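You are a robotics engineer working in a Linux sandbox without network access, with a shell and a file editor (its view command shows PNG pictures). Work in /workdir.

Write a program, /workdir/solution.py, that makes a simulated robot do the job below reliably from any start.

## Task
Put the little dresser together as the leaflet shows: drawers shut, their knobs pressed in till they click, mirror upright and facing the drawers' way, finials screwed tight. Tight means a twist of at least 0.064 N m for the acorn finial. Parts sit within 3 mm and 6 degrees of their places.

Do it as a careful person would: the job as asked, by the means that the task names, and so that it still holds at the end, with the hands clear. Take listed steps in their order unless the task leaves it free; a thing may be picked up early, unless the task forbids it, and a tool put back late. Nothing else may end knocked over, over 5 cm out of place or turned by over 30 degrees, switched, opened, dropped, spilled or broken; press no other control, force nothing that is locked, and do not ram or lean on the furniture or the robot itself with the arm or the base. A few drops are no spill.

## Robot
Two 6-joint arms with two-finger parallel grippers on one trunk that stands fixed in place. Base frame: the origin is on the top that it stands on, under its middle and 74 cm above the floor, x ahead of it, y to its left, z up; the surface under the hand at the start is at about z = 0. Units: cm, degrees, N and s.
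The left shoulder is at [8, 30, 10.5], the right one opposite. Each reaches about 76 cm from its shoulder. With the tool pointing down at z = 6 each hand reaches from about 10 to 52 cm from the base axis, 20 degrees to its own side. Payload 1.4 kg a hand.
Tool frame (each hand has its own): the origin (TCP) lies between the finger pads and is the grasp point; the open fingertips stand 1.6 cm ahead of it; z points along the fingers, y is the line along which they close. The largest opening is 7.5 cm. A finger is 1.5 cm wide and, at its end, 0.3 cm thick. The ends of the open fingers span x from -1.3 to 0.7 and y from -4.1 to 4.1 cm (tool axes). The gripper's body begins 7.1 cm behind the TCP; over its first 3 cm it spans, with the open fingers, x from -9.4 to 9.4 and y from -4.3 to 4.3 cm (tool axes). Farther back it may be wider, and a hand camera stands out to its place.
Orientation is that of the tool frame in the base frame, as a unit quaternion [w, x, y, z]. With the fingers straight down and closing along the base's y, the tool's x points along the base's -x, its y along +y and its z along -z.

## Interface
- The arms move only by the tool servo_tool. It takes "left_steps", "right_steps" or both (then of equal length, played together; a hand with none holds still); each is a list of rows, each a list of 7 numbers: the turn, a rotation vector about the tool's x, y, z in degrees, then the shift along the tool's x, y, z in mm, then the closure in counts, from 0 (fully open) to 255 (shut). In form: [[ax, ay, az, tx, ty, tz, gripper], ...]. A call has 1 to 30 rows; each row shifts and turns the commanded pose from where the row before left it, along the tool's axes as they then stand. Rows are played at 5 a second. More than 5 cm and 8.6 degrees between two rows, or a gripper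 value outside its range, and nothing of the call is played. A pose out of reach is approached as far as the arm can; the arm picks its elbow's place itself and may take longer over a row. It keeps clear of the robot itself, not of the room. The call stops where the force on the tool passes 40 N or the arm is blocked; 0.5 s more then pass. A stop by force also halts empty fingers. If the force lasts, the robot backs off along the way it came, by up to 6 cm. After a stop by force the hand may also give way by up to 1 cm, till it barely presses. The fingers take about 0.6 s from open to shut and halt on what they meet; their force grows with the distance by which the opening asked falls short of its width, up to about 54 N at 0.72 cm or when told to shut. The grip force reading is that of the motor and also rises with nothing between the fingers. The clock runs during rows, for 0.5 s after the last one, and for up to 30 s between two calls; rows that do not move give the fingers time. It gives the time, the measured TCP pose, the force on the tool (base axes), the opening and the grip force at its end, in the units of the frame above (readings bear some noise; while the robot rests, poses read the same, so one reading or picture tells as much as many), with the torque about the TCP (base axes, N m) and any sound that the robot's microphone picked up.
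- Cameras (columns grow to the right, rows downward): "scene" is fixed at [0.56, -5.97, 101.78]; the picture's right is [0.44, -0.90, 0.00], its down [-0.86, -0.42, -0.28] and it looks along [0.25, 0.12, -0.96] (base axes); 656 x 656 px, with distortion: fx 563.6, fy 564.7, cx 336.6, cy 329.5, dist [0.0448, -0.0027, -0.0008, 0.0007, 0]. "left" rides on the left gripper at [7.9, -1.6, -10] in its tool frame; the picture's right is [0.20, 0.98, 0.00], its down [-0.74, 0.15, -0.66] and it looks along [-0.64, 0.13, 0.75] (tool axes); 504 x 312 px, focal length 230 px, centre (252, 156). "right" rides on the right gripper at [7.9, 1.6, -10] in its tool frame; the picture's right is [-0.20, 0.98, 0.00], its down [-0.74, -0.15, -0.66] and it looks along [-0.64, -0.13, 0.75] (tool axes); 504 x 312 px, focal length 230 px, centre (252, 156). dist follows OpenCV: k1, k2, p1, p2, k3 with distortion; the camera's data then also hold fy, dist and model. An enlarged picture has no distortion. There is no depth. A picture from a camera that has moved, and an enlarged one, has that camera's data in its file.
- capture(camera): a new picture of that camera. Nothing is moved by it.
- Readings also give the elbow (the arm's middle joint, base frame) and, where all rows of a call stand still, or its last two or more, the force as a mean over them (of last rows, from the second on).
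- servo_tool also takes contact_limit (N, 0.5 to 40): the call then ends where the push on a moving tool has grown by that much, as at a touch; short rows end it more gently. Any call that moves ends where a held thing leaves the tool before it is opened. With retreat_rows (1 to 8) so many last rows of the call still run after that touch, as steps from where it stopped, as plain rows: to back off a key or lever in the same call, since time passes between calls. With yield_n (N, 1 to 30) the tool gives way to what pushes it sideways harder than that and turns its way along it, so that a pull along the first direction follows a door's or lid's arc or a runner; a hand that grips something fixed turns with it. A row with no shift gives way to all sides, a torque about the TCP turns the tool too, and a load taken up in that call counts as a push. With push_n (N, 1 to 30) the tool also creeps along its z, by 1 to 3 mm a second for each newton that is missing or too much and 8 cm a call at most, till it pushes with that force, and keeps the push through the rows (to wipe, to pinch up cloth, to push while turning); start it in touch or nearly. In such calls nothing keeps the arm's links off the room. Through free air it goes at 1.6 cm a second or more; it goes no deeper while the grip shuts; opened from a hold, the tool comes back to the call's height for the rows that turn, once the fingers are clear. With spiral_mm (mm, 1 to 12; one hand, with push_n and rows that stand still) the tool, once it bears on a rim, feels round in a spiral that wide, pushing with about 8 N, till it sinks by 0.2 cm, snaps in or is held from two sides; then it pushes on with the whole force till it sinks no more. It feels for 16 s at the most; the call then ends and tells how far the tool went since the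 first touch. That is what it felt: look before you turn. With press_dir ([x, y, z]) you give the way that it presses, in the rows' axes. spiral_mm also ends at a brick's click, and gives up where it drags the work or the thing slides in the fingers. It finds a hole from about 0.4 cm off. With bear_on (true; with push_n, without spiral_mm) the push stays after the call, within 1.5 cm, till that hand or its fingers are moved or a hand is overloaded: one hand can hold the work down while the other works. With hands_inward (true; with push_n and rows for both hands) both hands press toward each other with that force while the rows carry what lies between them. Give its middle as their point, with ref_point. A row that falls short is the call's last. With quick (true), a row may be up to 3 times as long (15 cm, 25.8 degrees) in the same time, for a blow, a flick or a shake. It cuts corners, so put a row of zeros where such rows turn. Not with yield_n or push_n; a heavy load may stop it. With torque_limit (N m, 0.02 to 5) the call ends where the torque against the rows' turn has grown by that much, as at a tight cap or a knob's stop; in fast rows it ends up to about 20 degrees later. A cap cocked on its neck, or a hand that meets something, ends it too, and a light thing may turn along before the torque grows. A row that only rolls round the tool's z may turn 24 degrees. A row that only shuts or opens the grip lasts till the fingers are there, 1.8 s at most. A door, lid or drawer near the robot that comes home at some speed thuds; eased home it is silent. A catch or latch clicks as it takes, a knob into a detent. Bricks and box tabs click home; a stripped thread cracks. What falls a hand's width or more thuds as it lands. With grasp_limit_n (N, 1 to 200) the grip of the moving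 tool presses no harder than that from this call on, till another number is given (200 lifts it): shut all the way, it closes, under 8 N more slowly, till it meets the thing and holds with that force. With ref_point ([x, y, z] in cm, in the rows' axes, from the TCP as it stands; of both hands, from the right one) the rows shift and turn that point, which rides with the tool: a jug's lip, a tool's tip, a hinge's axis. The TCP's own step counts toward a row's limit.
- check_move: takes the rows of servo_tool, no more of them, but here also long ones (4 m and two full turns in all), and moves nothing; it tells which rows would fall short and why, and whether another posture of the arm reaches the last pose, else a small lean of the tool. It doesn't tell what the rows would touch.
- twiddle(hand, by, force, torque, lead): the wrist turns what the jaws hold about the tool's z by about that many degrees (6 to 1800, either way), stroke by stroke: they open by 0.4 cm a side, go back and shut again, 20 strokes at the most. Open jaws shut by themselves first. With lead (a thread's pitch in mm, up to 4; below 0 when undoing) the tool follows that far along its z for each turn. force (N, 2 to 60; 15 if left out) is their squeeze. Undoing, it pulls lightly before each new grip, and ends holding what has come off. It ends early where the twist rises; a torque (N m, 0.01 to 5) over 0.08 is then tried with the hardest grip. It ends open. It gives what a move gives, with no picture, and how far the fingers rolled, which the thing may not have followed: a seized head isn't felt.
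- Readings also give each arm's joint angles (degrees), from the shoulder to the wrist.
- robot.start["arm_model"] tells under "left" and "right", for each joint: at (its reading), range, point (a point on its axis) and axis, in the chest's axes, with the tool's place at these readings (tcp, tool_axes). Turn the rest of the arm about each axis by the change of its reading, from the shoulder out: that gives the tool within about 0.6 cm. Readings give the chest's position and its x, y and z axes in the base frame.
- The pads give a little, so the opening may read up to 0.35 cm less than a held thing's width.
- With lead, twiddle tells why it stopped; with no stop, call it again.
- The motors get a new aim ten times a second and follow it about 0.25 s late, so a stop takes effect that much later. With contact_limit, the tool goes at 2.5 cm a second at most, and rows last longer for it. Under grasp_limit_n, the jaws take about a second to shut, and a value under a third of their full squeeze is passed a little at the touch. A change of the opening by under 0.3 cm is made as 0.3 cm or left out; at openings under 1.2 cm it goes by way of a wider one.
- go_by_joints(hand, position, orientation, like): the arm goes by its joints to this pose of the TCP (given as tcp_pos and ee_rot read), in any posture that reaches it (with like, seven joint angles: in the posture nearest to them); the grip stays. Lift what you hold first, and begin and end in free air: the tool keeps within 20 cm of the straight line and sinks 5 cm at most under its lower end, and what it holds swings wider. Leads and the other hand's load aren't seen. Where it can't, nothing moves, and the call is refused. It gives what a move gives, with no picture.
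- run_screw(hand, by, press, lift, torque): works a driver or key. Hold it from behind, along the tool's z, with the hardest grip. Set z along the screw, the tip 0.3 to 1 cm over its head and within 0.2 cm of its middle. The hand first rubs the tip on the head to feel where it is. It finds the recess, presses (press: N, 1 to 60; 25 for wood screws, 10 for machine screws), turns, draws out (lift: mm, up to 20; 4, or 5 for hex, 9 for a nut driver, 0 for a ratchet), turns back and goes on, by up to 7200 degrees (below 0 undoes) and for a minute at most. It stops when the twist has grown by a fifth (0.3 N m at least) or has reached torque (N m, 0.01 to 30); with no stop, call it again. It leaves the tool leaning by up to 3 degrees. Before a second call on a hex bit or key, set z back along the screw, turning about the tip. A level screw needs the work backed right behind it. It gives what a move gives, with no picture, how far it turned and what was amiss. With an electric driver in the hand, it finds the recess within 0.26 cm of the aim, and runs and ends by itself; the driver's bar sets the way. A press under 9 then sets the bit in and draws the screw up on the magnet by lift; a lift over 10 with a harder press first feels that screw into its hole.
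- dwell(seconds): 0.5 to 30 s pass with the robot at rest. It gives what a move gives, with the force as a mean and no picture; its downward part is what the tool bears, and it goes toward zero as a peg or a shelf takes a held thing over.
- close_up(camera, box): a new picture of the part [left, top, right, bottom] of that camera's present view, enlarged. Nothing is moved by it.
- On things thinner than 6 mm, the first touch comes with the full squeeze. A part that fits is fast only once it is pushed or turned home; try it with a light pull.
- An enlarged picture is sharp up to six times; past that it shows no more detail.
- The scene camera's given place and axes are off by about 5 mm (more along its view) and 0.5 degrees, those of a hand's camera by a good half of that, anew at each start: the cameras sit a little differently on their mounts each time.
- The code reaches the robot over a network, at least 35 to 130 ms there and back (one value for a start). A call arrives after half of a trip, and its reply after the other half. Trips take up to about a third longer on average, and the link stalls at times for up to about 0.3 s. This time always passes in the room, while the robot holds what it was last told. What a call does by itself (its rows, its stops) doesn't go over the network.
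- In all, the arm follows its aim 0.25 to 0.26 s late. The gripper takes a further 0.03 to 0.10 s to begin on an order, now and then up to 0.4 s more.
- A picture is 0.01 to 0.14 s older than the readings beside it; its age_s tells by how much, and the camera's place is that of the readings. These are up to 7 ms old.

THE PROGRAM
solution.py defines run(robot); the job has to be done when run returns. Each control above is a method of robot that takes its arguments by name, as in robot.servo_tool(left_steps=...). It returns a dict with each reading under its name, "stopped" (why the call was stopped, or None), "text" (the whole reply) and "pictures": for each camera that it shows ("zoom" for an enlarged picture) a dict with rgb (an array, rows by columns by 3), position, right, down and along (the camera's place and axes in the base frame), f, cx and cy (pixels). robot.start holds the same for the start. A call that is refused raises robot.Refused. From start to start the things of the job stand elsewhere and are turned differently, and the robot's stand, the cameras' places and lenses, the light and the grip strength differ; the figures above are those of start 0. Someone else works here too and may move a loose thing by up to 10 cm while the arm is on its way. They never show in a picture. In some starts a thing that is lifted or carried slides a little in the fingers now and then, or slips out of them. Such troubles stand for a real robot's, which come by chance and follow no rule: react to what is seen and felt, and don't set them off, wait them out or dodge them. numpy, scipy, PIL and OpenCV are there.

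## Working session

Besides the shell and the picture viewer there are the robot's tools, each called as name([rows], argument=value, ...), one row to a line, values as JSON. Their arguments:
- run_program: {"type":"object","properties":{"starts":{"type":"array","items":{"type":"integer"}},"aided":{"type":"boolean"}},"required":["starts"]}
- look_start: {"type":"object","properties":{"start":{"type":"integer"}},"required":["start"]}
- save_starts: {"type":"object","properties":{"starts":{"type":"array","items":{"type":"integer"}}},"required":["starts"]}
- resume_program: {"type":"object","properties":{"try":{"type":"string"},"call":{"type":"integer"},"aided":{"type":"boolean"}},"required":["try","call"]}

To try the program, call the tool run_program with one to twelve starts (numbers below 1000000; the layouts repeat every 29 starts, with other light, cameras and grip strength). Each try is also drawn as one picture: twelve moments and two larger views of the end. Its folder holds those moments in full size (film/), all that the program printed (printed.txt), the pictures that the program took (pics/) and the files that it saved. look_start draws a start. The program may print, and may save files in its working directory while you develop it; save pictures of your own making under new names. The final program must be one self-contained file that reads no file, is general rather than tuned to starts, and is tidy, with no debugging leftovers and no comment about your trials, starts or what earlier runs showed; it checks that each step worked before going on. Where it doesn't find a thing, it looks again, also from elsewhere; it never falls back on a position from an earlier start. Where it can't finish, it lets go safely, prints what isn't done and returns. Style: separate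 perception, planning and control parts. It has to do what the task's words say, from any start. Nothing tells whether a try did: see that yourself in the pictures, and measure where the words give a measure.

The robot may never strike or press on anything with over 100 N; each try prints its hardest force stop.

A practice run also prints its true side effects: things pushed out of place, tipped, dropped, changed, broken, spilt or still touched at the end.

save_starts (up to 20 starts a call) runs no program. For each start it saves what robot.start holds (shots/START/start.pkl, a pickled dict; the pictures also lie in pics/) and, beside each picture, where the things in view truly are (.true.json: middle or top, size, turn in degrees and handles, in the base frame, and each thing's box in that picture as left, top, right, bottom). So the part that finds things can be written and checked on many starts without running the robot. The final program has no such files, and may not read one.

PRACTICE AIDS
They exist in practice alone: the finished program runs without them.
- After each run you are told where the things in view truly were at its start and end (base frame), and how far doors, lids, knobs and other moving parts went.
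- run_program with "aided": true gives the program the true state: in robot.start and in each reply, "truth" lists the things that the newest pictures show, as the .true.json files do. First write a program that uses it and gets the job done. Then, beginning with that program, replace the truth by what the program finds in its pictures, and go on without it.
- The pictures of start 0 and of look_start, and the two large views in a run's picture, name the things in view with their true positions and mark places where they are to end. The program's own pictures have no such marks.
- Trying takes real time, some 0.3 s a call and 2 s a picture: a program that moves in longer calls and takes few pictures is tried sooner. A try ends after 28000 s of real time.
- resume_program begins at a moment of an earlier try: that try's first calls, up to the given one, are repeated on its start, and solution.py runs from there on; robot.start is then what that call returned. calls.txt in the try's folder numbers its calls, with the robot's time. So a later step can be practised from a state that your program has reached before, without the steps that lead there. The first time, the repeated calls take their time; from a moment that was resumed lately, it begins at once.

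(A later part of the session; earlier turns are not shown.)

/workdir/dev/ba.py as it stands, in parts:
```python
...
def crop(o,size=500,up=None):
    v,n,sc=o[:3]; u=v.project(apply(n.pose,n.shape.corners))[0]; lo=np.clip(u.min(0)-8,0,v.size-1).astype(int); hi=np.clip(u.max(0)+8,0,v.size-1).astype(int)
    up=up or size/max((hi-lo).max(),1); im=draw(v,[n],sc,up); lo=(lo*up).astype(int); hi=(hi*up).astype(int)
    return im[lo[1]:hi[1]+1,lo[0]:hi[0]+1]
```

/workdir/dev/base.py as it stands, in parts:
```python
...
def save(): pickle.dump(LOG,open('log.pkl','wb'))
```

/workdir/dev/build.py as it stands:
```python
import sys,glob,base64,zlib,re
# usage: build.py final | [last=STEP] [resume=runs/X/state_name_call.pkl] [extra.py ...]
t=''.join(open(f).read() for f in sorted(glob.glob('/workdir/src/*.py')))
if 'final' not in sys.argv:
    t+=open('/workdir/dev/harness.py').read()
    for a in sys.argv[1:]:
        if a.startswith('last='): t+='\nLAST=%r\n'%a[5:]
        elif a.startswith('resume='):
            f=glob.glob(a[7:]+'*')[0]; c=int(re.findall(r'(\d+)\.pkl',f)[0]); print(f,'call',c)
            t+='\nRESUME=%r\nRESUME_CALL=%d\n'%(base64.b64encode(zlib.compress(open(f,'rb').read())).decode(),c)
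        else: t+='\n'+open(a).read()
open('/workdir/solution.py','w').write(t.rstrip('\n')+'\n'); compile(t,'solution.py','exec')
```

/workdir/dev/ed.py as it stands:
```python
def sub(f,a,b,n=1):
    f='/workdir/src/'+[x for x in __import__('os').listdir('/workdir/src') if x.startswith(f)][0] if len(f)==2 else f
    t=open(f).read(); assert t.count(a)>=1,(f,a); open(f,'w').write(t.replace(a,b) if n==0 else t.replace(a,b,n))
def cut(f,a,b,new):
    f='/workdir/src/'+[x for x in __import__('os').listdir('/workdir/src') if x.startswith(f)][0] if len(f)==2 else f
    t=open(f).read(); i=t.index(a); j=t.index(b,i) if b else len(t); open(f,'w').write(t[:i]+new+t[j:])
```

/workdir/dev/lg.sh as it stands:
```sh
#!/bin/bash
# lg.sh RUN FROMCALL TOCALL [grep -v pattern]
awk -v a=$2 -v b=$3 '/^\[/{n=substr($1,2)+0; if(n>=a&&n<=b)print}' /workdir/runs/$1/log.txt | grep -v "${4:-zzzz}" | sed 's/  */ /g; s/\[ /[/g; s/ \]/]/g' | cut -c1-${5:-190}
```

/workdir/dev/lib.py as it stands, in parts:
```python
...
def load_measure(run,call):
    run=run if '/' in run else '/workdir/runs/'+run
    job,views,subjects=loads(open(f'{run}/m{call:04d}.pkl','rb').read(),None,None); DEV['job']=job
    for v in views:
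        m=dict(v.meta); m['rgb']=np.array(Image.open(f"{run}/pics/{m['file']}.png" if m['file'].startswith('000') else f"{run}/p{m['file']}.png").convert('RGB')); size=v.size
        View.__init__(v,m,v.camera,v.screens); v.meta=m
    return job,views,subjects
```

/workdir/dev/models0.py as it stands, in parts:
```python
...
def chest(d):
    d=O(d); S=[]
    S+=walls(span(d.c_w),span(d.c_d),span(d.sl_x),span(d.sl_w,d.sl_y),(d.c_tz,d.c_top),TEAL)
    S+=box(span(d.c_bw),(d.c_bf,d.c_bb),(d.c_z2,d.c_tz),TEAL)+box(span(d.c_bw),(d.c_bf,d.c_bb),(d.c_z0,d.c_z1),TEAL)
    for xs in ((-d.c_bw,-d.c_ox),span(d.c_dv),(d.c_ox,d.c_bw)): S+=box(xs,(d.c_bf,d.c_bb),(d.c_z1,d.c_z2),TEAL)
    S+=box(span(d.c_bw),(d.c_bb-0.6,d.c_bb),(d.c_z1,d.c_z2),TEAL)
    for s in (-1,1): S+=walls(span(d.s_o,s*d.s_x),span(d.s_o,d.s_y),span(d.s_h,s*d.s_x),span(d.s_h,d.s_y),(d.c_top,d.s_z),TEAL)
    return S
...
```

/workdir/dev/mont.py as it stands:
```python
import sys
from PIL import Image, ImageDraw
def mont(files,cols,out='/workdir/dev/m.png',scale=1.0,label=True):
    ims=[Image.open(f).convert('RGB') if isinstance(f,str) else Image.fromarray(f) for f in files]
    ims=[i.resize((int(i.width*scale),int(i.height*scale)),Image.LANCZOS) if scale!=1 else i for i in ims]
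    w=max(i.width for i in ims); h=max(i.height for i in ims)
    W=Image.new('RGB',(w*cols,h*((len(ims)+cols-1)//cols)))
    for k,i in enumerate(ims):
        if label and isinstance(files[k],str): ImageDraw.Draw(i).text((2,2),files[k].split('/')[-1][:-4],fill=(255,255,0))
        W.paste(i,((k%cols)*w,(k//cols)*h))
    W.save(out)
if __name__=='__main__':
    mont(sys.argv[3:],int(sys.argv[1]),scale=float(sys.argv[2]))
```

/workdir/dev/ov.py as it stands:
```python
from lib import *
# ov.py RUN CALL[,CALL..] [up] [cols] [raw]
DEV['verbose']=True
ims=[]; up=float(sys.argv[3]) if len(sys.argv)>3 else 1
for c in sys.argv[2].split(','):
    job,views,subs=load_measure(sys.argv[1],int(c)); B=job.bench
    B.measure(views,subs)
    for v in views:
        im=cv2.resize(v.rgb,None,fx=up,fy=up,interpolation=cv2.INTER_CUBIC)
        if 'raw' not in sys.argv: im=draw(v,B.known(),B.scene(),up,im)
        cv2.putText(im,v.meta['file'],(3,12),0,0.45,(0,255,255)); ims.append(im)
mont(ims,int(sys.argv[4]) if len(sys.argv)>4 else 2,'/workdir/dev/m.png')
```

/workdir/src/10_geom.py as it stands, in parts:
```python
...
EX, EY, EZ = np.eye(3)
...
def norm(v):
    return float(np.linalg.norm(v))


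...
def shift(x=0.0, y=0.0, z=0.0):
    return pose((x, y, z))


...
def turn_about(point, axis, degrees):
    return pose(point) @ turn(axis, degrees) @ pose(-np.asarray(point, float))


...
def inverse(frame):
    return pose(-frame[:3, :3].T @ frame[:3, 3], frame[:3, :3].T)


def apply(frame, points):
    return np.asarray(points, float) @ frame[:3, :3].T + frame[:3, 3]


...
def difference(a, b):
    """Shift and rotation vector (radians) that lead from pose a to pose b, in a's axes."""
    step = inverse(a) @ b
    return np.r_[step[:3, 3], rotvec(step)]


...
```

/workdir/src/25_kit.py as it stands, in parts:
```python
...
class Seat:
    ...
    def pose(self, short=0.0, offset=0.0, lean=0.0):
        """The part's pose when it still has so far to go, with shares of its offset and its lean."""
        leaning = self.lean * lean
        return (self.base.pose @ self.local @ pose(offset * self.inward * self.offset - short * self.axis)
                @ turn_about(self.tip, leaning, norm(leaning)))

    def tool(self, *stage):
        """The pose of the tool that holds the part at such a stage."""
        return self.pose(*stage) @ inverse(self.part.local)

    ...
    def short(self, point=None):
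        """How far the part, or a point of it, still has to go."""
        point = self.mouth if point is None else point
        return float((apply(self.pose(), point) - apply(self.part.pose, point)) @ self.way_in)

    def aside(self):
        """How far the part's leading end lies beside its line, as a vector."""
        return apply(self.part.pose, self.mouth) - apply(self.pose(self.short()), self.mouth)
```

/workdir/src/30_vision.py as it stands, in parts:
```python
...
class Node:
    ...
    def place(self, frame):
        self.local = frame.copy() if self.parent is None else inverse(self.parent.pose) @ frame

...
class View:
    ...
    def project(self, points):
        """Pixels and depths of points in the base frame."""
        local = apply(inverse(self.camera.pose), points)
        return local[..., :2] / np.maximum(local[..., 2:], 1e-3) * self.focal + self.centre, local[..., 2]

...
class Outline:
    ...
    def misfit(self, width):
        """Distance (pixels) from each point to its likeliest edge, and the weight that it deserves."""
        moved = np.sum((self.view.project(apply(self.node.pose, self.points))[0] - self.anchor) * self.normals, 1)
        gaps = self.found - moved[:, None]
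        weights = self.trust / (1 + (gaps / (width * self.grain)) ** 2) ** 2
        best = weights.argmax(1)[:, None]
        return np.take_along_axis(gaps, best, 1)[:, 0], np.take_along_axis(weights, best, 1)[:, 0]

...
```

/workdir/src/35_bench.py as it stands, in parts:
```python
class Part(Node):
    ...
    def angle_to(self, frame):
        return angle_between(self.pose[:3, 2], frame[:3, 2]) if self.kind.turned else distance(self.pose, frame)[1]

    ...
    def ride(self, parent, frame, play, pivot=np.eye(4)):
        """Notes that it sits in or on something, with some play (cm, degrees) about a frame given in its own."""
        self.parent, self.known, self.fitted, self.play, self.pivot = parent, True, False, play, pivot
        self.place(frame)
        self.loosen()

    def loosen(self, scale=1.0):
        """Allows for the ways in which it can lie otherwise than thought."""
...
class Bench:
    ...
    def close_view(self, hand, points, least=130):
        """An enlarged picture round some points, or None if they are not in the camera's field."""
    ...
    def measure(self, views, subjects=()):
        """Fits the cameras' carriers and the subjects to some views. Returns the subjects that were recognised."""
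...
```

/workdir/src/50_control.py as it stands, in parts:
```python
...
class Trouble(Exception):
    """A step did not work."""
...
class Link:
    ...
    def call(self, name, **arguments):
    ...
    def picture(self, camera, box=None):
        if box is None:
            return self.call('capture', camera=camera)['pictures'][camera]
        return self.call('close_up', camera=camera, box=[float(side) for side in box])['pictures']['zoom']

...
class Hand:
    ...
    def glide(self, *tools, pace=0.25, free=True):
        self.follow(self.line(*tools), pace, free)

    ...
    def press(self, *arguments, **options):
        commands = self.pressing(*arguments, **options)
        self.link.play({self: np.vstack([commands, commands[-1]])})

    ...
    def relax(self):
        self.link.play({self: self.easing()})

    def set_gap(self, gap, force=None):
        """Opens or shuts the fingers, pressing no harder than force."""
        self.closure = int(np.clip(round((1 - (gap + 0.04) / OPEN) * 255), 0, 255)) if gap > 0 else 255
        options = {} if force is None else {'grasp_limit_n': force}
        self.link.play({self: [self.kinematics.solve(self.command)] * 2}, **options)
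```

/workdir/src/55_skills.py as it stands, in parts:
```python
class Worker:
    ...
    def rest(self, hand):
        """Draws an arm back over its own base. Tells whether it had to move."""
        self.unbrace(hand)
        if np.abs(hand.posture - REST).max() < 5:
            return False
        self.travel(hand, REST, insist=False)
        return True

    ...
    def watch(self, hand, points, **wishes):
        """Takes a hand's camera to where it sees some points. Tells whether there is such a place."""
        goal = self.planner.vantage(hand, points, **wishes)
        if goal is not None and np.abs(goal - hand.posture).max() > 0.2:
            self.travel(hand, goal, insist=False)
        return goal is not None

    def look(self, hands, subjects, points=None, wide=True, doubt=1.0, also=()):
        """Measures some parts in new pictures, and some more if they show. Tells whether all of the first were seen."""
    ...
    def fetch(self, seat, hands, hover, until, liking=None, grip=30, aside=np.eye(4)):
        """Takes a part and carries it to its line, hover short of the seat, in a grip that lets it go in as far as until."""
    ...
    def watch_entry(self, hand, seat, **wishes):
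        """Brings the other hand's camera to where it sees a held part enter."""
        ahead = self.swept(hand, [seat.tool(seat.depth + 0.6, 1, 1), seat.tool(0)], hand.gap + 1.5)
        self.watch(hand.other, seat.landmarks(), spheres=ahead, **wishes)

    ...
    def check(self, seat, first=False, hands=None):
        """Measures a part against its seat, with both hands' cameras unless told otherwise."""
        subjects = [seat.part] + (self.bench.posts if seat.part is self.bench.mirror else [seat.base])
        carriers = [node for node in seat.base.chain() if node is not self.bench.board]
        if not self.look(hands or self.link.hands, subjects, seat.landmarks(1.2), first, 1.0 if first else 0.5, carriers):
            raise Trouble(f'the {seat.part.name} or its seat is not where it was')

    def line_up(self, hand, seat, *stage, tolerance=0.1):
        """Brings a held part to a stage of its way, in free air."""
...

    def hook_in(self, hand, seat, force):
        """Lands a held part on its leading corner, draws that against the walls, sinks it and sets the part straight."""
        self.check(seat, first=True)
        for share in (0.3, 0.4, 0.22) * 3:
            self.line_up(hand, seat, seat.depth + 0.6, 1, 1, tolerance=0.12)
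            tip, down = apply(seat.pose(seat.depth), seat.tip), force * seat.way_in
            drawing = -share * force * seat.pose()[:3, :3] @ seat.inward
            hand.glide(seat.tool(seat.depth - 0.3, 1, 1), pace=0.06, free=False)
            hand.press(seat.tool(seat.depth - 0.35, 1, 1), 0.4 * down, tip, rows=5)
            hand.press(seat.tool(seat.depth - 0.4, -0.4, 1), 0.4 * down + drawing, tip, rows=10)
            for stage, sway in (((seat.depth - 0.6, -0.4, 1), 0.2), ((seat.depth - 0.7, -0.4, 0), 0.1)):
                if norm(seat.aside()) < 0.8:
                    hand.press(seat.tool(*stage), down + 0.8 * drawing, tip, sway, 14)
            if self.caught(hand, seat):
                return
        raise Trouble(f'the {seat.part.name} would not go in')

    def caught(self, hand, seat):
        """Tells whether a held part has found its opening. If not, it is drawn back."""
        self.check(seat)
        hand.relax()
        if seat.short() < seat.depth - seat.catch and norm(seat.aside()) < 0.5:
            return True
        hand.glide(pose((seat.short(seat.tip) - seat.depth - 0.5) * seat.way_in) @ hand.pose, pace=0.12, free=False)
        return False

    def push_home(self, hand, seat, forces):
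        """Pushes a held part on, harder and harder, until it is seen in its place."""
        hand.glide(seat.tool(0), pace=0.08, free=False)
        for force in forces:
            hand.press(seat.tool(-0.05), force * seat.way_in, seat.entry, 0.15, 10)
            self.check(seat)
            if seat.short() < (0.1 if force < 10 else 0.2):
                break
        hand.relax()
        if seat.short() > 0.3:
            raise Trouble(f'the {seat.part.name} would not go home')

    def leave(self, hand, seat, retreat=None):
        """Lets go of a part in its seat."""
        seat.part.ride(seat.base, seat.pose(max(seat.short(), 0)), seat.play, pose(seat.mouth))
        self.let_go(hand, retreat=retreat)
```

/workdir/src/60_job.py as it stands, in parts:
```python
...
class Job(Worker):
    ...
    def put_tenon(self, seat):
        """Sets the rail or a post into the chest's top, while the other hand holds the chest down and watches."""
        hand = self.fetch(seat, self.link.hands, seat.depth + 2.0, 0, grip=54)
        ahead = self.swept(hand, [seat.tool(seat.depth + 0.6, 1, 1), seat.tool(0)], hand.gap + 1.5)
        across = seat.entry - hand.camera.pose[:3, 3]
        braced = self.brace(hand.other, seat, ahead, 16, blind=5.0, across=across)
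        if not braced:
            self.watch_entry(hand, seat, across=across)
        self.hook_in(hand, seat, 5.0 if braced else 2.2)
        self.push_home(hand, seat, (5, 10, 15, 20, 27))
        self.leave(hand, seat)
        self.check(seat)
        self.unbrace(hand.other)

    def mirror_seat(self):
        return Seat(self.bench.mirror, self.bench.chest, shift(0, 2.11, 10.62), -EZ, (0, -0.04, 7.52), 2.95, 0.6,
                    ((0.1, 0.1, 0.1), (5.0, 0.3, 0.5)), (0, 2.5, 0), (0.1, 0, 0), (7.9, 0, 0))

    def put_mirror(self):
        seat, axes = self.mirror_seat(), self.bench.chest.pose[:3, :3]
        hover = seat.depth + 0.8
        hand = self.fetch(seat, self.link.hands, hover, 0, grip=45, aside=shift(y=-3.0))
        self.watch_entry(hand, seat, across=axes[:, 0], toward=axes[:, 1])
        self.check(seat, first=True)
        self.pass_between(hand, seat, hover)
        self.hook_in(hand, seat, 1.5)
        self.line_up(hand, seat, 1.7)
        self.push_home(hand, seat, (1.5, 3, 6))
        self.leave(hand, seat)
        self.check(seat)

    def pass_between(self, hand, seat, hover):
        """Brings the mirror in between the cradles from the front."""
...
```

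run_program(starts=[4,11,17])

```text
start 4: the program ran to its end; ended at 169 s after 99 calls; force stops 0; side effects: mini chest is still touched; mini gallery is still touched; picture: runs/030_start4/film.png
truly, at the start (base frame, cm): little teal chest middle [31.2, 11.9, 4.9], turned 180.0 degrees; little drawer middle [23.8, 26.9, 2.8], turned -91.0 degrees; little drawer middle [37.3, 26.6, 2.8], turned -91.0 degrees; scalloped rail middle [27.4, -17.2, 2.4], turned -91.0 degrees; mirror post middle [20.5, -11.6, 8.4], turned -91.0 degrees; mirror post middle [20.4, -17.6, 8.4], turned 89.0 degrees; arched mirror middle [35.4, -17.4, 7.8], turned -91.0 degrees; brass drawer knob middle [23.4, 37.9, 2.4], turned -91.0 degrees; brass drawer knob middle [31.4, 37.8, 2.4], turned -91.0 degrees; acorn finial middle [16.3, -20.8, 1.8], turned 59.0 degrees; acorn finial middle [19.2, -34.2, 1.2], turned -41.0 degrees; yellow t-shirt middle [58.9, 20.6, 3.5], its own corners (two of the hem, then the upper outer ends) [[61.3, 14.6, 0.1], [56.6, 19.7, 0.1], [60.0, 31.2, 0.1], [62.8, 23.0, 0.1]], the middle of its top edge [61.0, 22.2, 7.7], 17% lying open; dresser leaflet middle [58.7, -13.6, 13.3], turned -90.0 degrees; dresser project board middle [30.4, 6.2, 1.4], turned -91.0 degrees
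truly, at the end (base frame, cm): little teal chest middle [34.2, 6.1, 4.9], turned -92.0 degrees; little drawer middle [23.8, 26.9, 2.8], turned -91.0 degrees; little drawer middle [37.3, 26.6, 2.8], turned -91.0 degrees; scalloped rail middle [36.3, 6.1, 9.3], turned -92.0 degrees; mirror post middle [20.5, -11.6, 8.4], turned -91.0 degrees; mirror post middle [20.4, -17.6, 8.4], turned 89.0 degrees; arched mirror middle [35.4, -17.4, 7.8], turned -91.0 degrees; brass drawer knob middle [23.4, 37.9, 2.4], turned -91.0 degrees; brass drawer knob middle [31.4, 37.7, 2.4], turned -91.0 degrees; acorn finial middle [16.3, -20.8, 1.8], turned 59.0 degrees; acorn finial middle [19.2, -34.2, 1.2], turned -41.0 degrees; dresser project board middle [30.4, 6.2, 1.4], turned -91.0 degrees; yellow t-shirt middle [58.9, 20.6, 3.5], its own corners (two of the hem, then the upper outer ends) [[61.3, 14.6, 0.1], [56.6, 19.7, 0.1], [60.0, 31.2, 0.1], [62.8, 23.0, 0.1]], the middle of its top edge [61.0, 22.2, 7.7], 17% lying open; dresser leaflet middle [58.7, -13.6, 13.3], turned -90.0 degrees
[82 149s] ENTERED rail 5.0 [1, 1]
[99 169s] FAILED rail Trouble('the rail would not go home')
[99 169s] end pics 37 cpu 17 wall 383

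start 11: the program ran to its end; ended at 496 s after 298 calls; force stops 0; side effects: none; picture: runs/030_start11/film.png
truly, at the start (base frame, cm): little teal chest middle [31.7, 1.9, 4.9], turned -85.0 degrees; little drawer middle [24.8, 21.9, 2.8], turned -85.0 degrees; little drawer middle [38.2, 23.0, 2.8], turned -85.0 degrees; scalloped rail middle [33.0, -21.6, 2.4], turned -85.0 degrees; mirror post middle [25.6, -16.7, 8.4], turned -85.0 degrees; mirror post middle [26.7, -21.7, 8.3], turned 95.0 degrees; arched mirror middle [41.0, -20.9, 7.8], turned -85.0 degrees; brass drawer knob middle [23.2, 32.9, 2.4], turned -85.0 degrees; brass drawer knob middle [31.2, 33.5, 2.4], turned -85.0 degrees; acorn finial middle [21.8, -22.6, 1.8], turned 131.0 degrees; acorn finial middle [35.1, -37.5, 1.2], turned -5.0 degrees; yellow t-shirt middle [63.9, 15.6, 3.5], its own corners (two of the hem, then the upper outer ends) [[66.3, 9.6, 0.1], [61.6, 14.7, 0.1], [65.0, 26.2, 0.1], [67.8, 18.0, 0.1]], the middle of its top edge [66.0, 17.2, 7.7], 17% lying open; dresser project board middle [33.5, 2.1, 1.4], turned -85.0 degrees; dresser leaflet middle [63.0, -19.0, 13.3], turned -90.0 degrees
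truly, at the end (base frame, cm): little teal chest middle [34.4, 2.2, 4.9], turned -84.0 degrees; little drawer middle [24.8, 21.9, 2.8], turned -85.0 degrees; little drawer middle [38.2, 23.0, 2.8], turned -85.0 degrees; scalloped rail middle [36.5, 2.5, 8.9], turned -84.0 degrees; mirror post middle [35.6, 10.6, 15.0], turned -85.0 degrees; mirror post middle [37.3, -5.9, 15.0], turned 96.0 degrees; arched mirror middle [36.4, 2.3, 18.6], turned -84.0 degrees; brass drawer knob middle [23.2, 32.8, 2.4], turned -85.0 degrees; brass drawer knob middle [31.2, 33.5, 2.4], turned -85.0 degrees; acorn finial middle [35.1, -37.5, 1.2], turned -5.0 degrees; dresser project board middle [33.5, 2.0, 1.4], turned -85.0 degrees; yellow t-shirt middle [63.9, 15.6, 3.5], its own corners (two of the hem, then the upper outer ends) [[66.3, 9.6, 0.1], [61.6, 14.7, 0.1], [65.0, 26.2, 0.1], [67.8, 18.0, 0.1]], the middle of its top edge [66.0, 17.2, 7.7], 17% lying open; dresser leaflet middle [63.0, -19.0, 13.3], turned -90.0 degrees
[83 149s] ENTERED rail 5.0 [2, 2]
[144 257s] ENTERED post 5.0 [1, 1]
[211 368s] ENTERED post 5.0 [1, 1]
[277 470s] ENTERED mirror 1.5 [1]
[298 495s] end pics 114 cpu 37 wall 1154

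start 17: the program ran to its end; ended at 460 s after 290 calls; force stops 0; side effects: none; picture: runs/030_start17/film.png
truly, at the start (base frame, cm): little teal chest middle [27.0, 1.1, 4.9], turned -18.0 degrees; little drawer middle [23.7, 19.3, 2.8], turned -91.0 degrees; little drawer middle [37.2, 19.1, 2.8], turned -91.0 degrees; scalloped rail middle [27.7, -24.8, 2.4], turned -91.0 degrees; mirror post middle [20.8, -19.2, 8.4], turned -91.0 degrees; arched mirror middle [35.7, -24.9, 7.8], turned -91.0 degrees; brass drawer knob middle [23.2, 30.3, 2.4], turned -91.0 degrees; brass drawer knob middle [31.2, 30.2, 2.4], turned -91.0 degrees; acorn finial middle [12.6, -21.1, 1.2], turned 139.0 degrees; acorn finial middle [29.4, -13.1, 1.8], turned -109.0 degrees; dresser leaflet middle [57.6, -18.3, 13.3], turned -90.0 degrees; yellow t-shirt middle [58.9, 15.6, 3.5], its own corners (two of the hem, then the upper outer ends) [[61.3, 9.6, 0.1], [56.6, 14.7, 0.1], [60.0, 26.2, 0.1], [62.8, 18.0, 0.1]], the middle of its top edge [61.0, 17.2, 7.7], 17% lying open; dresser project board middle [30.5, -1.3, 1.4], turned -91.0 degrees
truly, at the end (base frame, cm): little teal chest middle [34.8, -1.6, 4.9], turned -92.0 degrees; little drawer middle [23.7, 19.2, 2.8], turned -91.0 degrees; little drawer middle [37.2, 19.1, 2.8], turned -91.0 degrees; scalloped rail middle [36.8, -1.7, 8.9], turned -92.0 degrees; mirror post middle [37.2, 6.6, 15.0], turned -91.0 degrees; mirror post middle [36.5, -10.0, 15.0], turned 87.0 degrees; arched mirror middle [36.8, -1.6, 18.6], turned -92.0 degrees; brass drawer knob middle [23.2, 30.3, 2.4], turned -91.0 degrees; brass drawer knob middle [31.2, 30.2, 2.4], turned -91.0 degrees; acorn finial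 middle [12.6, -21.1, 1.2], turned 139.0 degrees; dresser project board middle [30.5, -1.3, 1.4], turned -91.0 degrees; dresser leaflet middle [57.6, -18.3, 13.3], turned -90.0 degrees; yellow t-shirt middle [58.9, 15.6, 3.5], its own corners (two of the hem, then the upper outer ends) [[61.3, 9.6, 0.1], [56.6, 14.7, 0.1], [60.0, 26.2, 0.1], [62.8, 18.0, 0.1]], the middle of its top edge [61.0, 17.2, 7.7], 17% lying open
[69 120s] ENTERED rail 5.0 [1, 1]
[138 232s] ENTERED post 5.0 [1, 1]
[200 338s] ENTERED post 5.0 [1, 1]
[261 431s] ENTERED mirror 1.5 [1]
[290 460s] end pics 108 cpu 31 wall 1117
```

```bash
cd /workdir; dev/lg.sh 030_start4 70 99 'measure\|gap\|travel\|glide' 150; echo; dev/lg.sh 030_start11 40 85 'measure\|gap\|travel\|glide' 150 | grep -v "press.*()"; echo; dev/lg.sh 030_start11 255 298 'gap\|travel\|glide\|measure' 150; ls runs/030_start11/state* runs/030_start17/state*
```

```text
[70 127s] check rail in -2.05 tip -1.94 aside [-0.16 0.04 0.] turn [0.7 1. 0.]
[74 133s] check rail in -0.94 tip -0.51 aside [-0.29 0.35 0.] turn [11.3 3.4 -0.1]
[76 137s] press right [0. -0. -2.] () moved [0. -0. -0.01] turned [0.3 -0.3 0.1]
[77 140s] press right [-1.6 -1.4 -2.] () moved [-0.4 -0.39 -0.09] turned [0.6 -0.3 0.1]
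[78 143s] press right [-1.2 -1.2 -5.] (0.2, 14) moved [0.07 -0.05 -0.26] turned [0.6 -0.6 -0.1]
[79 147s] press right [-1.2 -1.2 -5.] (0.1, 14) moved [-0.12 0.03 -0.26] turned [0.3 -0.6 0.2]
[81 147s] check rail in 0.68 tip 0.71 aside [0.05 -0.03 -0.] turn [0.9 0.2 0.]
[82 149s] ENTERED rail 5.0 [1, 1]
[84 153s] press right [0. -0. -5.] (0.15, 10) moved [-0.1 0.14 -0.16] turned [0.6 -1. -0.]
[86 153s] check rail in 0.01 tip 0.09 aside [-0.12 -0.05 0.] turn [0.8 0.7 -0.]
[87 156s] press right [0. -0. -10.] (0.15, 10) moved [0.01 -0.01 -0.03] turned [0.7 -0.8 -0.]
[89 156s] check rail in 0.02 tip 0.12 aside [-0.15 -0.05 0.] turn [0.7 0.9 0.]
[90 160s] press right [0. -0. -15.] (0.15, 10) moved [-0.1 -0.15 -0.3] turned [0.4 -0.1 0.2]
[92 160s] check rail in 0.37 tip 0.78 aside [-0.16 -0.03 0.] turn [0.3 3.9 -0.1]
[93 163s] press right [0. -0. -20.] (0.15, 10) moved [0.01 -0.11 0.09] turned [0.8 0.2 -0.1]
[95 163s] check rail in 0.37 tip 0.78 aside [-0.15 -0.03 -0.] turn [-0.2 3.9 -0.2]
[96 166s] press right [0. -0. -27.] (0.15, 10) moved [-0.27 -0.2 -0.31] turned [-0. 0.6 0.1]
[98 166s] check rail in 0.37 tip 0.79 aside [-0.16 -0.02 0.] turn [-0.2 4. -0.1]
[99 169s] FAILED rail Trouble('the rail would not go home')
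[99 169s] Traceback (most recent call last):
[99 169s] end pics 37 cpu 17 wall 383

[40 85s] press right [-1.3 1.1 -5.] (0.1, 14) moved [-0.04 -0.03 0.28] turned [0.8 -1. 0.3]
[42 85s] check rail in -0.16 tip -0.22 aside [-0.1 -0.08 0.] turn [1.2 0.7 0.3]
[47 90s] check rail in -0.94 tip -0.56 aside [0.28 0.27 0.] turn [10.5 -2.9 -0.3]
[51 101s] press right [-1.7 1.5 -5.] (0.2, 14) moved [0.06 -0. 0.01] turned [0.6 -0.8 0.3]
[52 104s] press right [-1.7 1.5 -5.] (0.1, 14) moved [-0.29 -0.05 -0.77] turned [0.1 -0.8 0.7]
[54 104s] check rail in 0.81 tip 0.74 aside [-0.09 -0.05 0.] turn [0.8 0.7 0.4]
[60 109s] check rail in -0.65 tip -0.63 aside [-0.01 -0.08 0.] turn [-0.3 -0.2 0.2]
[63 113s] check rail in -0.99 tip -0.58 aside [0.36 0.36 0.] turn [11. -3.2 0.1]
[67 124s] press right [-1.3 1.1 -5.] (0.2, 14) moved [-0.01 -0.01 -0.05] turned [0.6 -1.3 -0.3]
[68 128s] press right [-1.3 1.1 -5.] (0.1, 14) moved [-0.28 -0.09 0.13] turned [0.4 -1.7 0.1]
[70 128s] check rail in -0.09 tip -0.12 aside [-0.07 0.03 0.] turn [2. 0.5 0.]
[75 133s] check rail in -1.02 tip -0.65 aside [0.24 0.27 0.] turn [10.8 -2.8 -0.2]
[79 144s] press right [-1.7 1.5 -5.] (0.2, 14) moved [-0.21 0.02 -0.22] turned [0.4 -1.1 0.6]
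[80 148s] press right [-1.7 1.5 -5.] (0.1, 14) moved [-0. -0.09 -0.6] turned [-0.2 -1.3 0.7]
[82 148s] check rail in 0.79 tip 0.80 aside [-0.07 -0.05 -0.] turn [1.3 0.1 0.5]
[83 149s] ENTERED rail 5.0 [2, 2]
[85 154s] press right [0. 0. -5.] (0.15, 10) moved [-0.14 0.14 -0.07] turned [-0.2 -0.9 0.2]

[255 443s] check mirror in -1.11 tip -1.02 aside [-0.03 0.11 -0.] turn [0.2 0.7 -0.2]
[259 443s] check mirror in -1.12 tip -1.01 aside [-0. 0.14 0.] turn [0.3 0.8 0.2]
[264 449s] check mirror in -0.52 tip -0.22 aside [-0.03 -0. 0.] turn [-0.5 2.2 -0.2]
[269 453s] check mirror in -0.93 tip -0.59 aside [-0. 0.03 0.] turn [0.1 2.4 -0.5]
[271 459s] press right [0. 0. -0.6] () moved [0.1 0.07 -0.16] turned [0.2 -0. 0.1]
[272 462s] press right [0. -0.4 -0.6] () moved [-0.11 -0.3 -0.22] turned [-0.4 0.5 0.1]
[273 465s] press right [0. -0.4 -1.5] (0.2, 14) moved [-0.25 -0.02 -0.36] turned [-0.7 1. 0.2]
[274 469s] press right [0. -0.4 -1.5] (0.1, 14) moved [0.12 -0.1 0.13] turned [-0.5 0.8 -0.3]
[276 469s] check mirror in 1.23 tip 1.17 aside [0.3 0.21 0.] turn [-0.9 -0.5 -0.4]
[277 470s] ENTERED mirror 1.5 [1]
[282 474s] check mirror in 1.05 tip 1.08 aside [0.06 0.06 -0.] turn [0.4 0.2 -0.3]
[284 482s] press right [0. 0. -1.5] (0.15, 10) moved [-0.1 0.01 -0.01] turned [0.4 -0.5 -0.1]
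[286 482s] check mirror in 2.63 tip 2.65 aside [0.06 -0.04 0.] turn [0.5 0.2 -0.2]
[287 485s] press right [0. 0. -3.] (0.15, 10) moved [0.05 0.01 -0.08] turned [0.1 -0.5 -0.3]
[289 485s] check mirror in 2.73 tip 2.71 aside [0.07 -0. -0.] turn [0.3 -0.1 -0.1]
[290 488s] press right [0. 0. -6.] (0.15, 10) moved [-0.06 0.02 -0.] turned [0.3 -0.5 -0.]
[292 488s] check mirror in 2.69 tip 2.64 aside [0.05 -0.04 -0.] turn [0.5 -0.4 -0.]
[298 495s] check mirror in 2.73 tip 2.73 aside [0.03 -0.04 -0.] turn [-5.5 -0. 0.]
[298 495s] end pics 114 cpu 37 wall 1154
runs/030_start11/state_chest_0.pkl
runs/030_start11/state_drawer0_12.pkl
runs/030_start11/state_drawer1_12.pkl
runs/030_start11/state_knob0_12.pkl
runs/030_start11/state_knob1_12.pkl
runs/030_start11/state_mirror_223.pkl
runs/030_start11/state_post0_95.pkl
runs/030_start11/state_post1_156.pkl
runs/030_start11/state_rail_12.pkl
runs/030_start11/state_survey_0.pkl
runs/030_start17/state_chest_0.pkl
runs/030_start17/state_drawer0_13.pkl
runs/030_start17/state_drawer1_13.pkl
runs/030_start17/state_knob0_13.pkl
runs/030_start17/state_knob1_13.pkl
runs/030_start17/state_mirror_211.pkl
runs/030_start17/state_post0_81.pkl
runs/030_start17/state_post1_150.pkl
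runs/030_start17/state_rail_13.pkl
runs/030_start17/state_survey_0.pkl
```

```bash
cd /workdir; dev/lg.sh 030_start4 81 84 'measure' 190; dev/lg.sh 030_start17 262 298 'gap\|travel\|glide\|measure' 150; cd dev; python3 ov.py 030_start11 298 2 2 >/dev/null; python3 - <<'E'
from PIL import Image
import glob
print(sorted(glob.glob('/workdir/runs/030_start11/film/*')))
E
```

```text
[81 147s] check rail in 0.68 tip 0.71 aside [0.05 -0.03 -0.] turn [0.9 0.2 0.]
[82 149s] ENTERED rail 5.0 [1, 1]
[83 150s] glide right want [-0.25 1.24 -1.69 1.34 0.56 0.09] left [0.01 1.17 0.22 -0.15 0.17 0.1] err [-0.04 0.03 -1.02]
[84 153s] press right [0. -0. -5.] (0.15, 10) moved [-0.1 0.14 -0.16] turned [0.6 -1. -0.]
[265 434s] check mirror in 1.69 tip 1.69 aside [0.11 -0.12 0.] turn [-0.6 -0. 0.2]
[270 438s] check mirror in 1.29 tip 1.23 aside [0.17 -0.1 0.] turn [0.1 -0.5 -0.1]
[274 440s] check mirror in 1.11 tip 1.24 aside [-0.09 0.07 0.] turn [0.4 1. 0.1]
[276 447s] press right [0. -0. -1.5] (0.15, 10) moved [-0.04 -0.03 -0.] turned [0.1 -0.4 -0.1]
[278 447s] check mirror in 2.75 tip 2.77 aside [-0. 0.03 -0.] turn [0.4 0.1 -0.8]
[279 450s] press right [0. -0. -3.] (0.15, 10) moved [-0.09 -0.02 -0.07] turned [-0. -0.3 -0.1]
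[281 450s] check mirror in 2.79 tip 2.78 aside [0.02 -0.13 0.] turn [0.5 -0.1 0.3]
[282 453s] press right [0. -0. -6.] (0.15, 10) moved [0.02 0.08 0.02] turned [0. -0.2 0.1]
[284 453s] check mirror in 2.75 tip 2.75 aside [-0.08 -0.18 0.] turn [0.4 -0. 0.2]
[290 460s] check mirror in 2.76 tip 2.77 aside [-0.07 -0.04 -0.] turn [-5. 0. 0.1]
[290 460s] end pics 108 cpu 31 wall 1117
['/workdir/runs/030_start11/film/00_0s.png', '/workdir/runs/030_start11/film/01_33s.png', '/workdir/runs/030_start11/film/02_52s.png', '/workdir/runs/030_start11/film/03_81s.png', '/workdir/runs/030_start11/film/04_106s.png', '/workdir/runs/030_start11/film/05_136s.png', '/workdir/runs/030_start11/film/06_163s.png', '/workdir/runs/030_start11/film/07_217s.png', '/workdir/runs/030_start11/film/08_279s.png', '/workdir/runs/030_start11/film/09_351s.png', '/workdir/runs/030_start11/film/10_420s.png', '/workdir/runs/030_start11/film/11_496s.png']
```

View /workdir/dev/m.png

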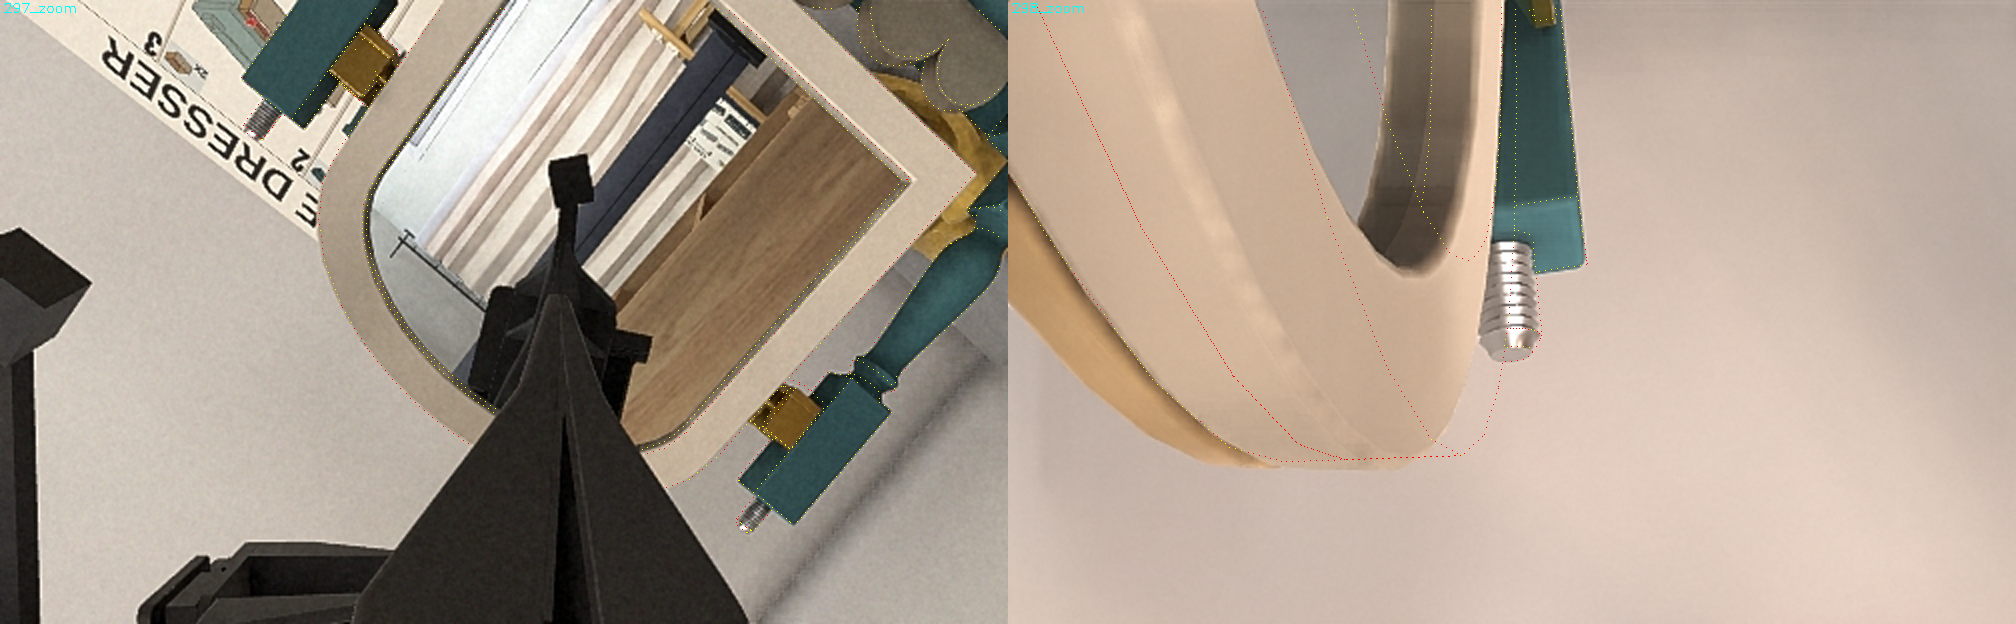

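```bash
cd /workdir/dev; cat > t1.py <<'E'
from lib import *
for run,c in (('030_start11',298),('030_start17',290)):
  for t in (0,-5,-10,-15):
    job,views,subs=load_measure(run,c); B=job.bench
    m=B.mirror; m.place(m.pose@turn_about((0,-0.04,7.78),EX,t)); m.loosen(); B.measure(views,subs)
    f=B.last_fit
    print(run,t,np.degrees(difference(B.chest.pose,m.pose)[3:]).round(1),apply(inverse(B.chest.pose)@m.pose,(0,-0.04,7.78)),[(round(o.misfit(2.0)[1].mean(),2),len(o.points)) for o in f.outlines if o.node is m])
E
python3 t1.py; python3 - <<'E'
from PIL import Image
im=Image.open('/workdir/runs/030_start11/film.png'); print(im.size); w,h=im.size
im.crop((0,h-w*3//8,w,h)).save('/workdir/dev/m.png')
E
```

```text
030_start11 0 [-8.1 -0.   0.2] [ 0.06  2.08 18.67] [(np.float64(0.73), 320), (np.float64(0.52), 273)]
030_start11 -5 [-8.2 -0.   0.1] [ 0.06  2.07 18.68] [(np.float64(0.74), 320), (np.float64(0.52), 260)]
030_start11 -10 [-8.3 -0.1  0.1] [ 0.07  2.06 18.68] [(np.float64(0.73), 320), (np.float64(0.52), 267)]
030_start11 -15 [-8.2 -0.   0.1] [ 0.06  2.06 18.68] [(np.float64(0.74), 320), (np.float64(0.53), 264)]
030_start17 0 [-5.2 -0.  -0.5] [-0.12  2.06 18.58] [(np.float64(0.72), 320), (np.float64(0.27), 293)]
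030_start17 -5 [-7.6  0.3  0.7] [-0.08  2.05 18.67] [(np.float64(0.71), 320), (np.float64(0.51), 293)]
030_start17 -10 [-7.5  0.1  0.2] [-0.09  2.06 18.68] [(np.float64(0.71), 320), (np.float64(0.47), 291)]
030_start17 -15 [-7.6  0.1  0.2] [-0.09  2.06 18.68] [(np.float64(0.71), 320), (np.float64(0.48), 292)]
(1280, 1000)
```

View /workdir/dev/m.png

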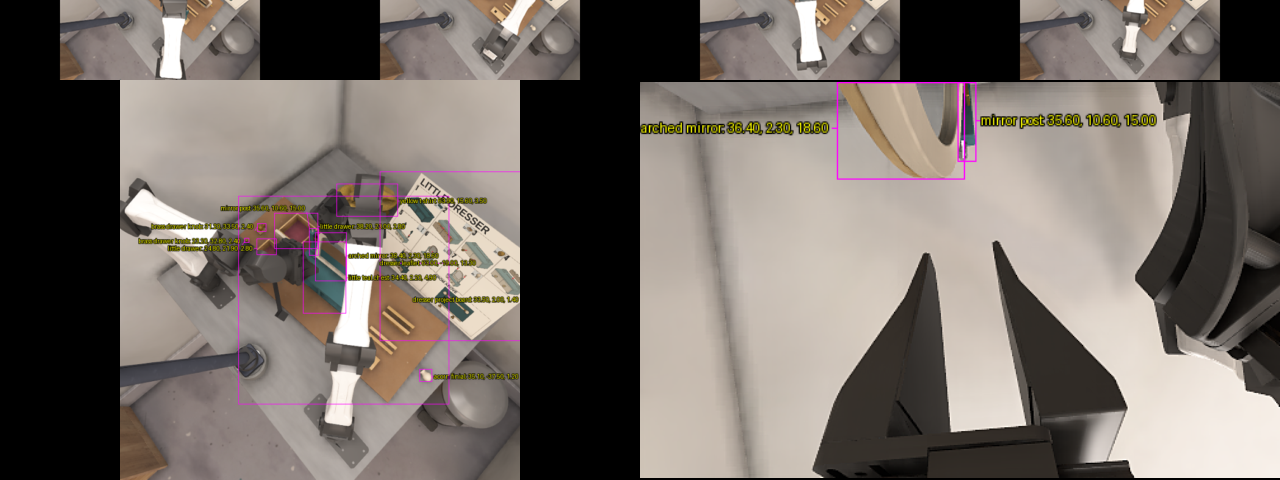

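```bash
cd /workdir; ls start0/pics runs/030_start11 | grep -v '^p[0-9]\|^m0' | tr '\n' ' '; ls *.png dev/*.png notes* 2>/dev/null | tr '\n' ' '; grep -il leaflet runs/*/printed.txt | head -3; cd dev; python3 - <<'E'
from lib import *
ims=[]
for run,c,k in (('030_start11',292,0),('030_start11',298,0),('030_start17',290,0)):
    job,views,subs=load_measure(run,c); B=job.bench; B.measure(views,subs); v=views[k]
    for p in B.posts:
        u=v.project(apply(p.pose,(1.3,0,12.0)))[0]; M=np.array([[5,0,240-5*u[0]],[0,5,200-5*u[1]]],float)
        ims.append(cv2.warpAffine(v.rgb,M,(480,400),flags=cv2.INTER_CUBIC))
mont(ims,3,'/workdir/dev/m.png')
E
```

```text
runs/030_start11: calls.txt film film.png log.txt pics printed.txt solution.py state_chest_0.pkl state_drawer0_12.pkl state_drawer1_12.pkl state_knob0_12.pkl state_knob1_12.pkl state_mirror_223.pkl state_post0_95.pkl state_post1_156.pkl state_rail_12.pkl state_survey_0.pkl  start0/pics: 000_left.json 000_left.png 000_right.json 000_right.png 000_scene.json 000_scene.png dev/m.png dev/m2.png 
```

View /workdir/dev/m.png

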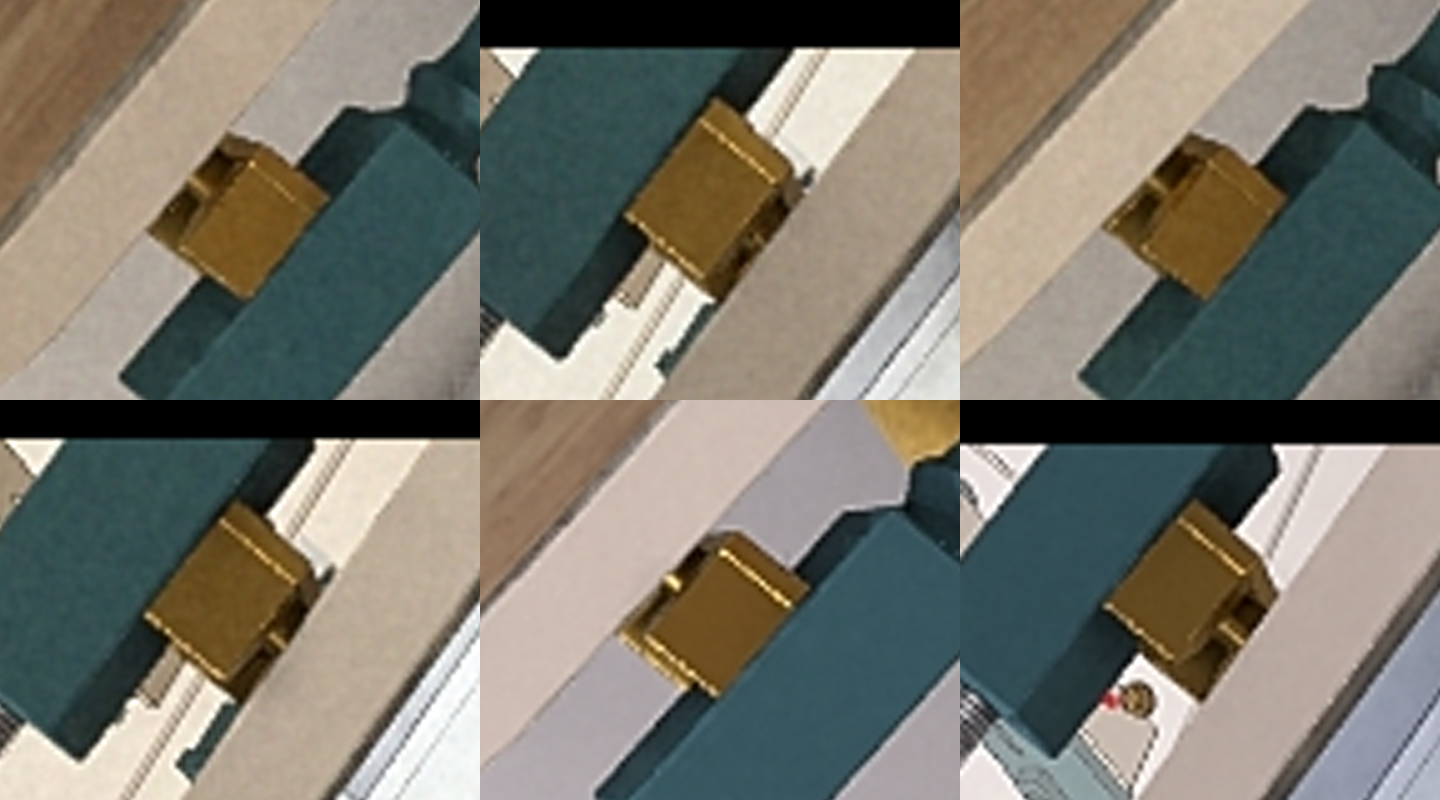

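```bash
cd /workdir/dev; cat > e.py <<'E'
from ed import *
cut('55','    def caught(','    def leave(','''    def caught(self, hand, seat):
        """Tells whether a held part has found its opening. If not, it is drawn back."""
        self.check(seat)
        if seat.short() < seat.depth - seat.catch and norm(seat.aside()) < 0.5:
            return True
        hand.glide(pose((seat.short(seat.tip) - seat.depth - 0.5) * seat.way_in) @ hand.pose, pace=0.12, free=False)
        return False

    def push_home(self, hand, seat, forces):
        """Pushes a held part on, harder and harder. Tells whether it is then seen in its place."""
        for force in forces:
            hand.press(seat.tool(-0.05), force * seat.way_in, seat.entry, 0.15, 12)
            self.check(seat)
            if seat.short() < (0.1 if force < 10 else 0.2) or seat.short() > seat.depth - 0.2:
                break
        return seat.short() < 0.3 and seat.part.angle_to(seat.pose()) < 3.5

''')
sub('55','''        for share in (0.3, 0.4, 0.22) * 3:
''','''        for share in (0.4, 0.3, 0.5) * 3:
''')
sub('55','def hook_in(self, hand, seat, force):\n        """Lands a held part on its leading corner, draws that against the walls, sinks it and sets the part straight."""','def hook_in(self, hand, seat, force, forces=()):\n        """Lands a held part on its leading corner, draws that against the walls, sinks it and sets the part straight.\n\n        With further forces, it is pushed home as well."""')
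sub('55','''                    hand.press(seat.tool(*stage), down + 0.8 * drawing, tip, sway, 14)
            if self.caught(hand, seat):
                return
''','''                    hand.press(seat.tool(*stage), down + 0.7 * drawing, tip, sway, 14)
            if self.caught(hand, seat):
                if not forces or self.push_home(hand, seat, forces):
                    return
                self.draw_back(hand, seat)
''')
sub('55','''        hand.glide(pose((seat.short(seat.tip) - seat.depth - 0.5) * seat.way_in) @ hand.pose, pace=0.12, free=False)
        return False
''','''        self.draw_back(hand, seat)
        return False

    @staticmethod
    def draw_back(hand, seat):
        hand.relax()
        hand.glide(pose((seat.short(seat.tip) - seat.depth - 0.5) * seat.way_in) @ hand.pose, pace=0.12, free=False)
''')
sub('60','''        self.hook_in(hand, seat, 5.0 if braced else 2.2)
        self.push_home(hand, seat, (5, 10, 15, 20, 27))
''','''        self.hook_in(hand, seat, 5.0 if braced else 2.2, (5, 10, 15, 20, 27))
''')
sub('60','''        self.push_home(hand, seat, (1.5, 3, 6))
''','''        hand.glide(seat.tool(0), pace=0.08, free=False)
        if not self.push_home(hand, seat, (1.5, 3, 6)):
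            raise Trouble('the mirror would not go into its cradles')
''')
E
python3 e.py; grep -n "def let_go" -A9 ../src/55_skills.py | tail -7; cat > x.py <<'E'
def put_mirror(self):
    B=self.bench; R=self.link.right
    self.rest(self.link.left); self.rest(R)
    self.link.picture('scene',(440,150,656,366))
    pts=apply(B.posts[0].pose,np.array([(1.8,0,11.3),(1.8,0,12.8)]))
    self.watch(R,pts,toward=-B.chest.pose[:3,0]*3)
    self.look([R],[B.posts[0]],pts,also=[B.chest])
    self.link.picture('right',B.close_view(R,pts,60) and None)
    seat, axes = self.mirror_seat(), self.bench.chest.pose[:3, :3]
    hover = seat.depth + 0.8
    hand = self.fetch(seat, self.link.hands, hover, 0, grip=45, aside=shift(y=-3.0))
    self.watch_entry(hand, seat, across=axes[:, 0], toward=axes[:, 1])
    self.check(seat, first=True)
    self.pass_between(hand, seat, hover)
    self.hook_in(hand, seat, 1.5)
    self.line_up(hand, seat, 1.7)
    hand.glide(seat.tool(0), pace=0.08, free=False)
    for f in (2,6,12,20,28):
        hand.press(seat.tool(0.2), f * seat.way_in, seat.entry, 0.05, 12); self.check(seat)
    hand.relax(); self.check(seat)
    seat.part.ride(seat.base, seat.part.pose, ((0.1, 0.1, 0.1), (12.0, 0.3, 0.5)), pose((0,-0.04,7.78))); hand.load=None
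    for g in (1.7,2.4,4.0):
        hand.set_gap(g)
        for i in range(2): self.check(seat,True)
    self.link.call('dwell',seconds=8); self.check(seat,True)
Job.put_mirror=put_mirror
E
cd ..; python3 dev/build.py resume=runs/030_start11/state_mirror dev/x.py
```

```text
97-        if part and part.parent is hand.node:
98-            part.lay(self.bench.resting(part))
99-        hand.relax()
100-        hand.set_gap(min((width or hand.gap + 0.2) + self.planner.SPARE, OPEN))
101-        hand.glide(*retreat or [pose(self.planner.room(hand).retreat(hand.posture, 2.0)) @ hand.pose], pace=0.4)
102-
103-    def move(self, part, choice):
runs/030_start11/state_mirror_223.pkl call 223
```

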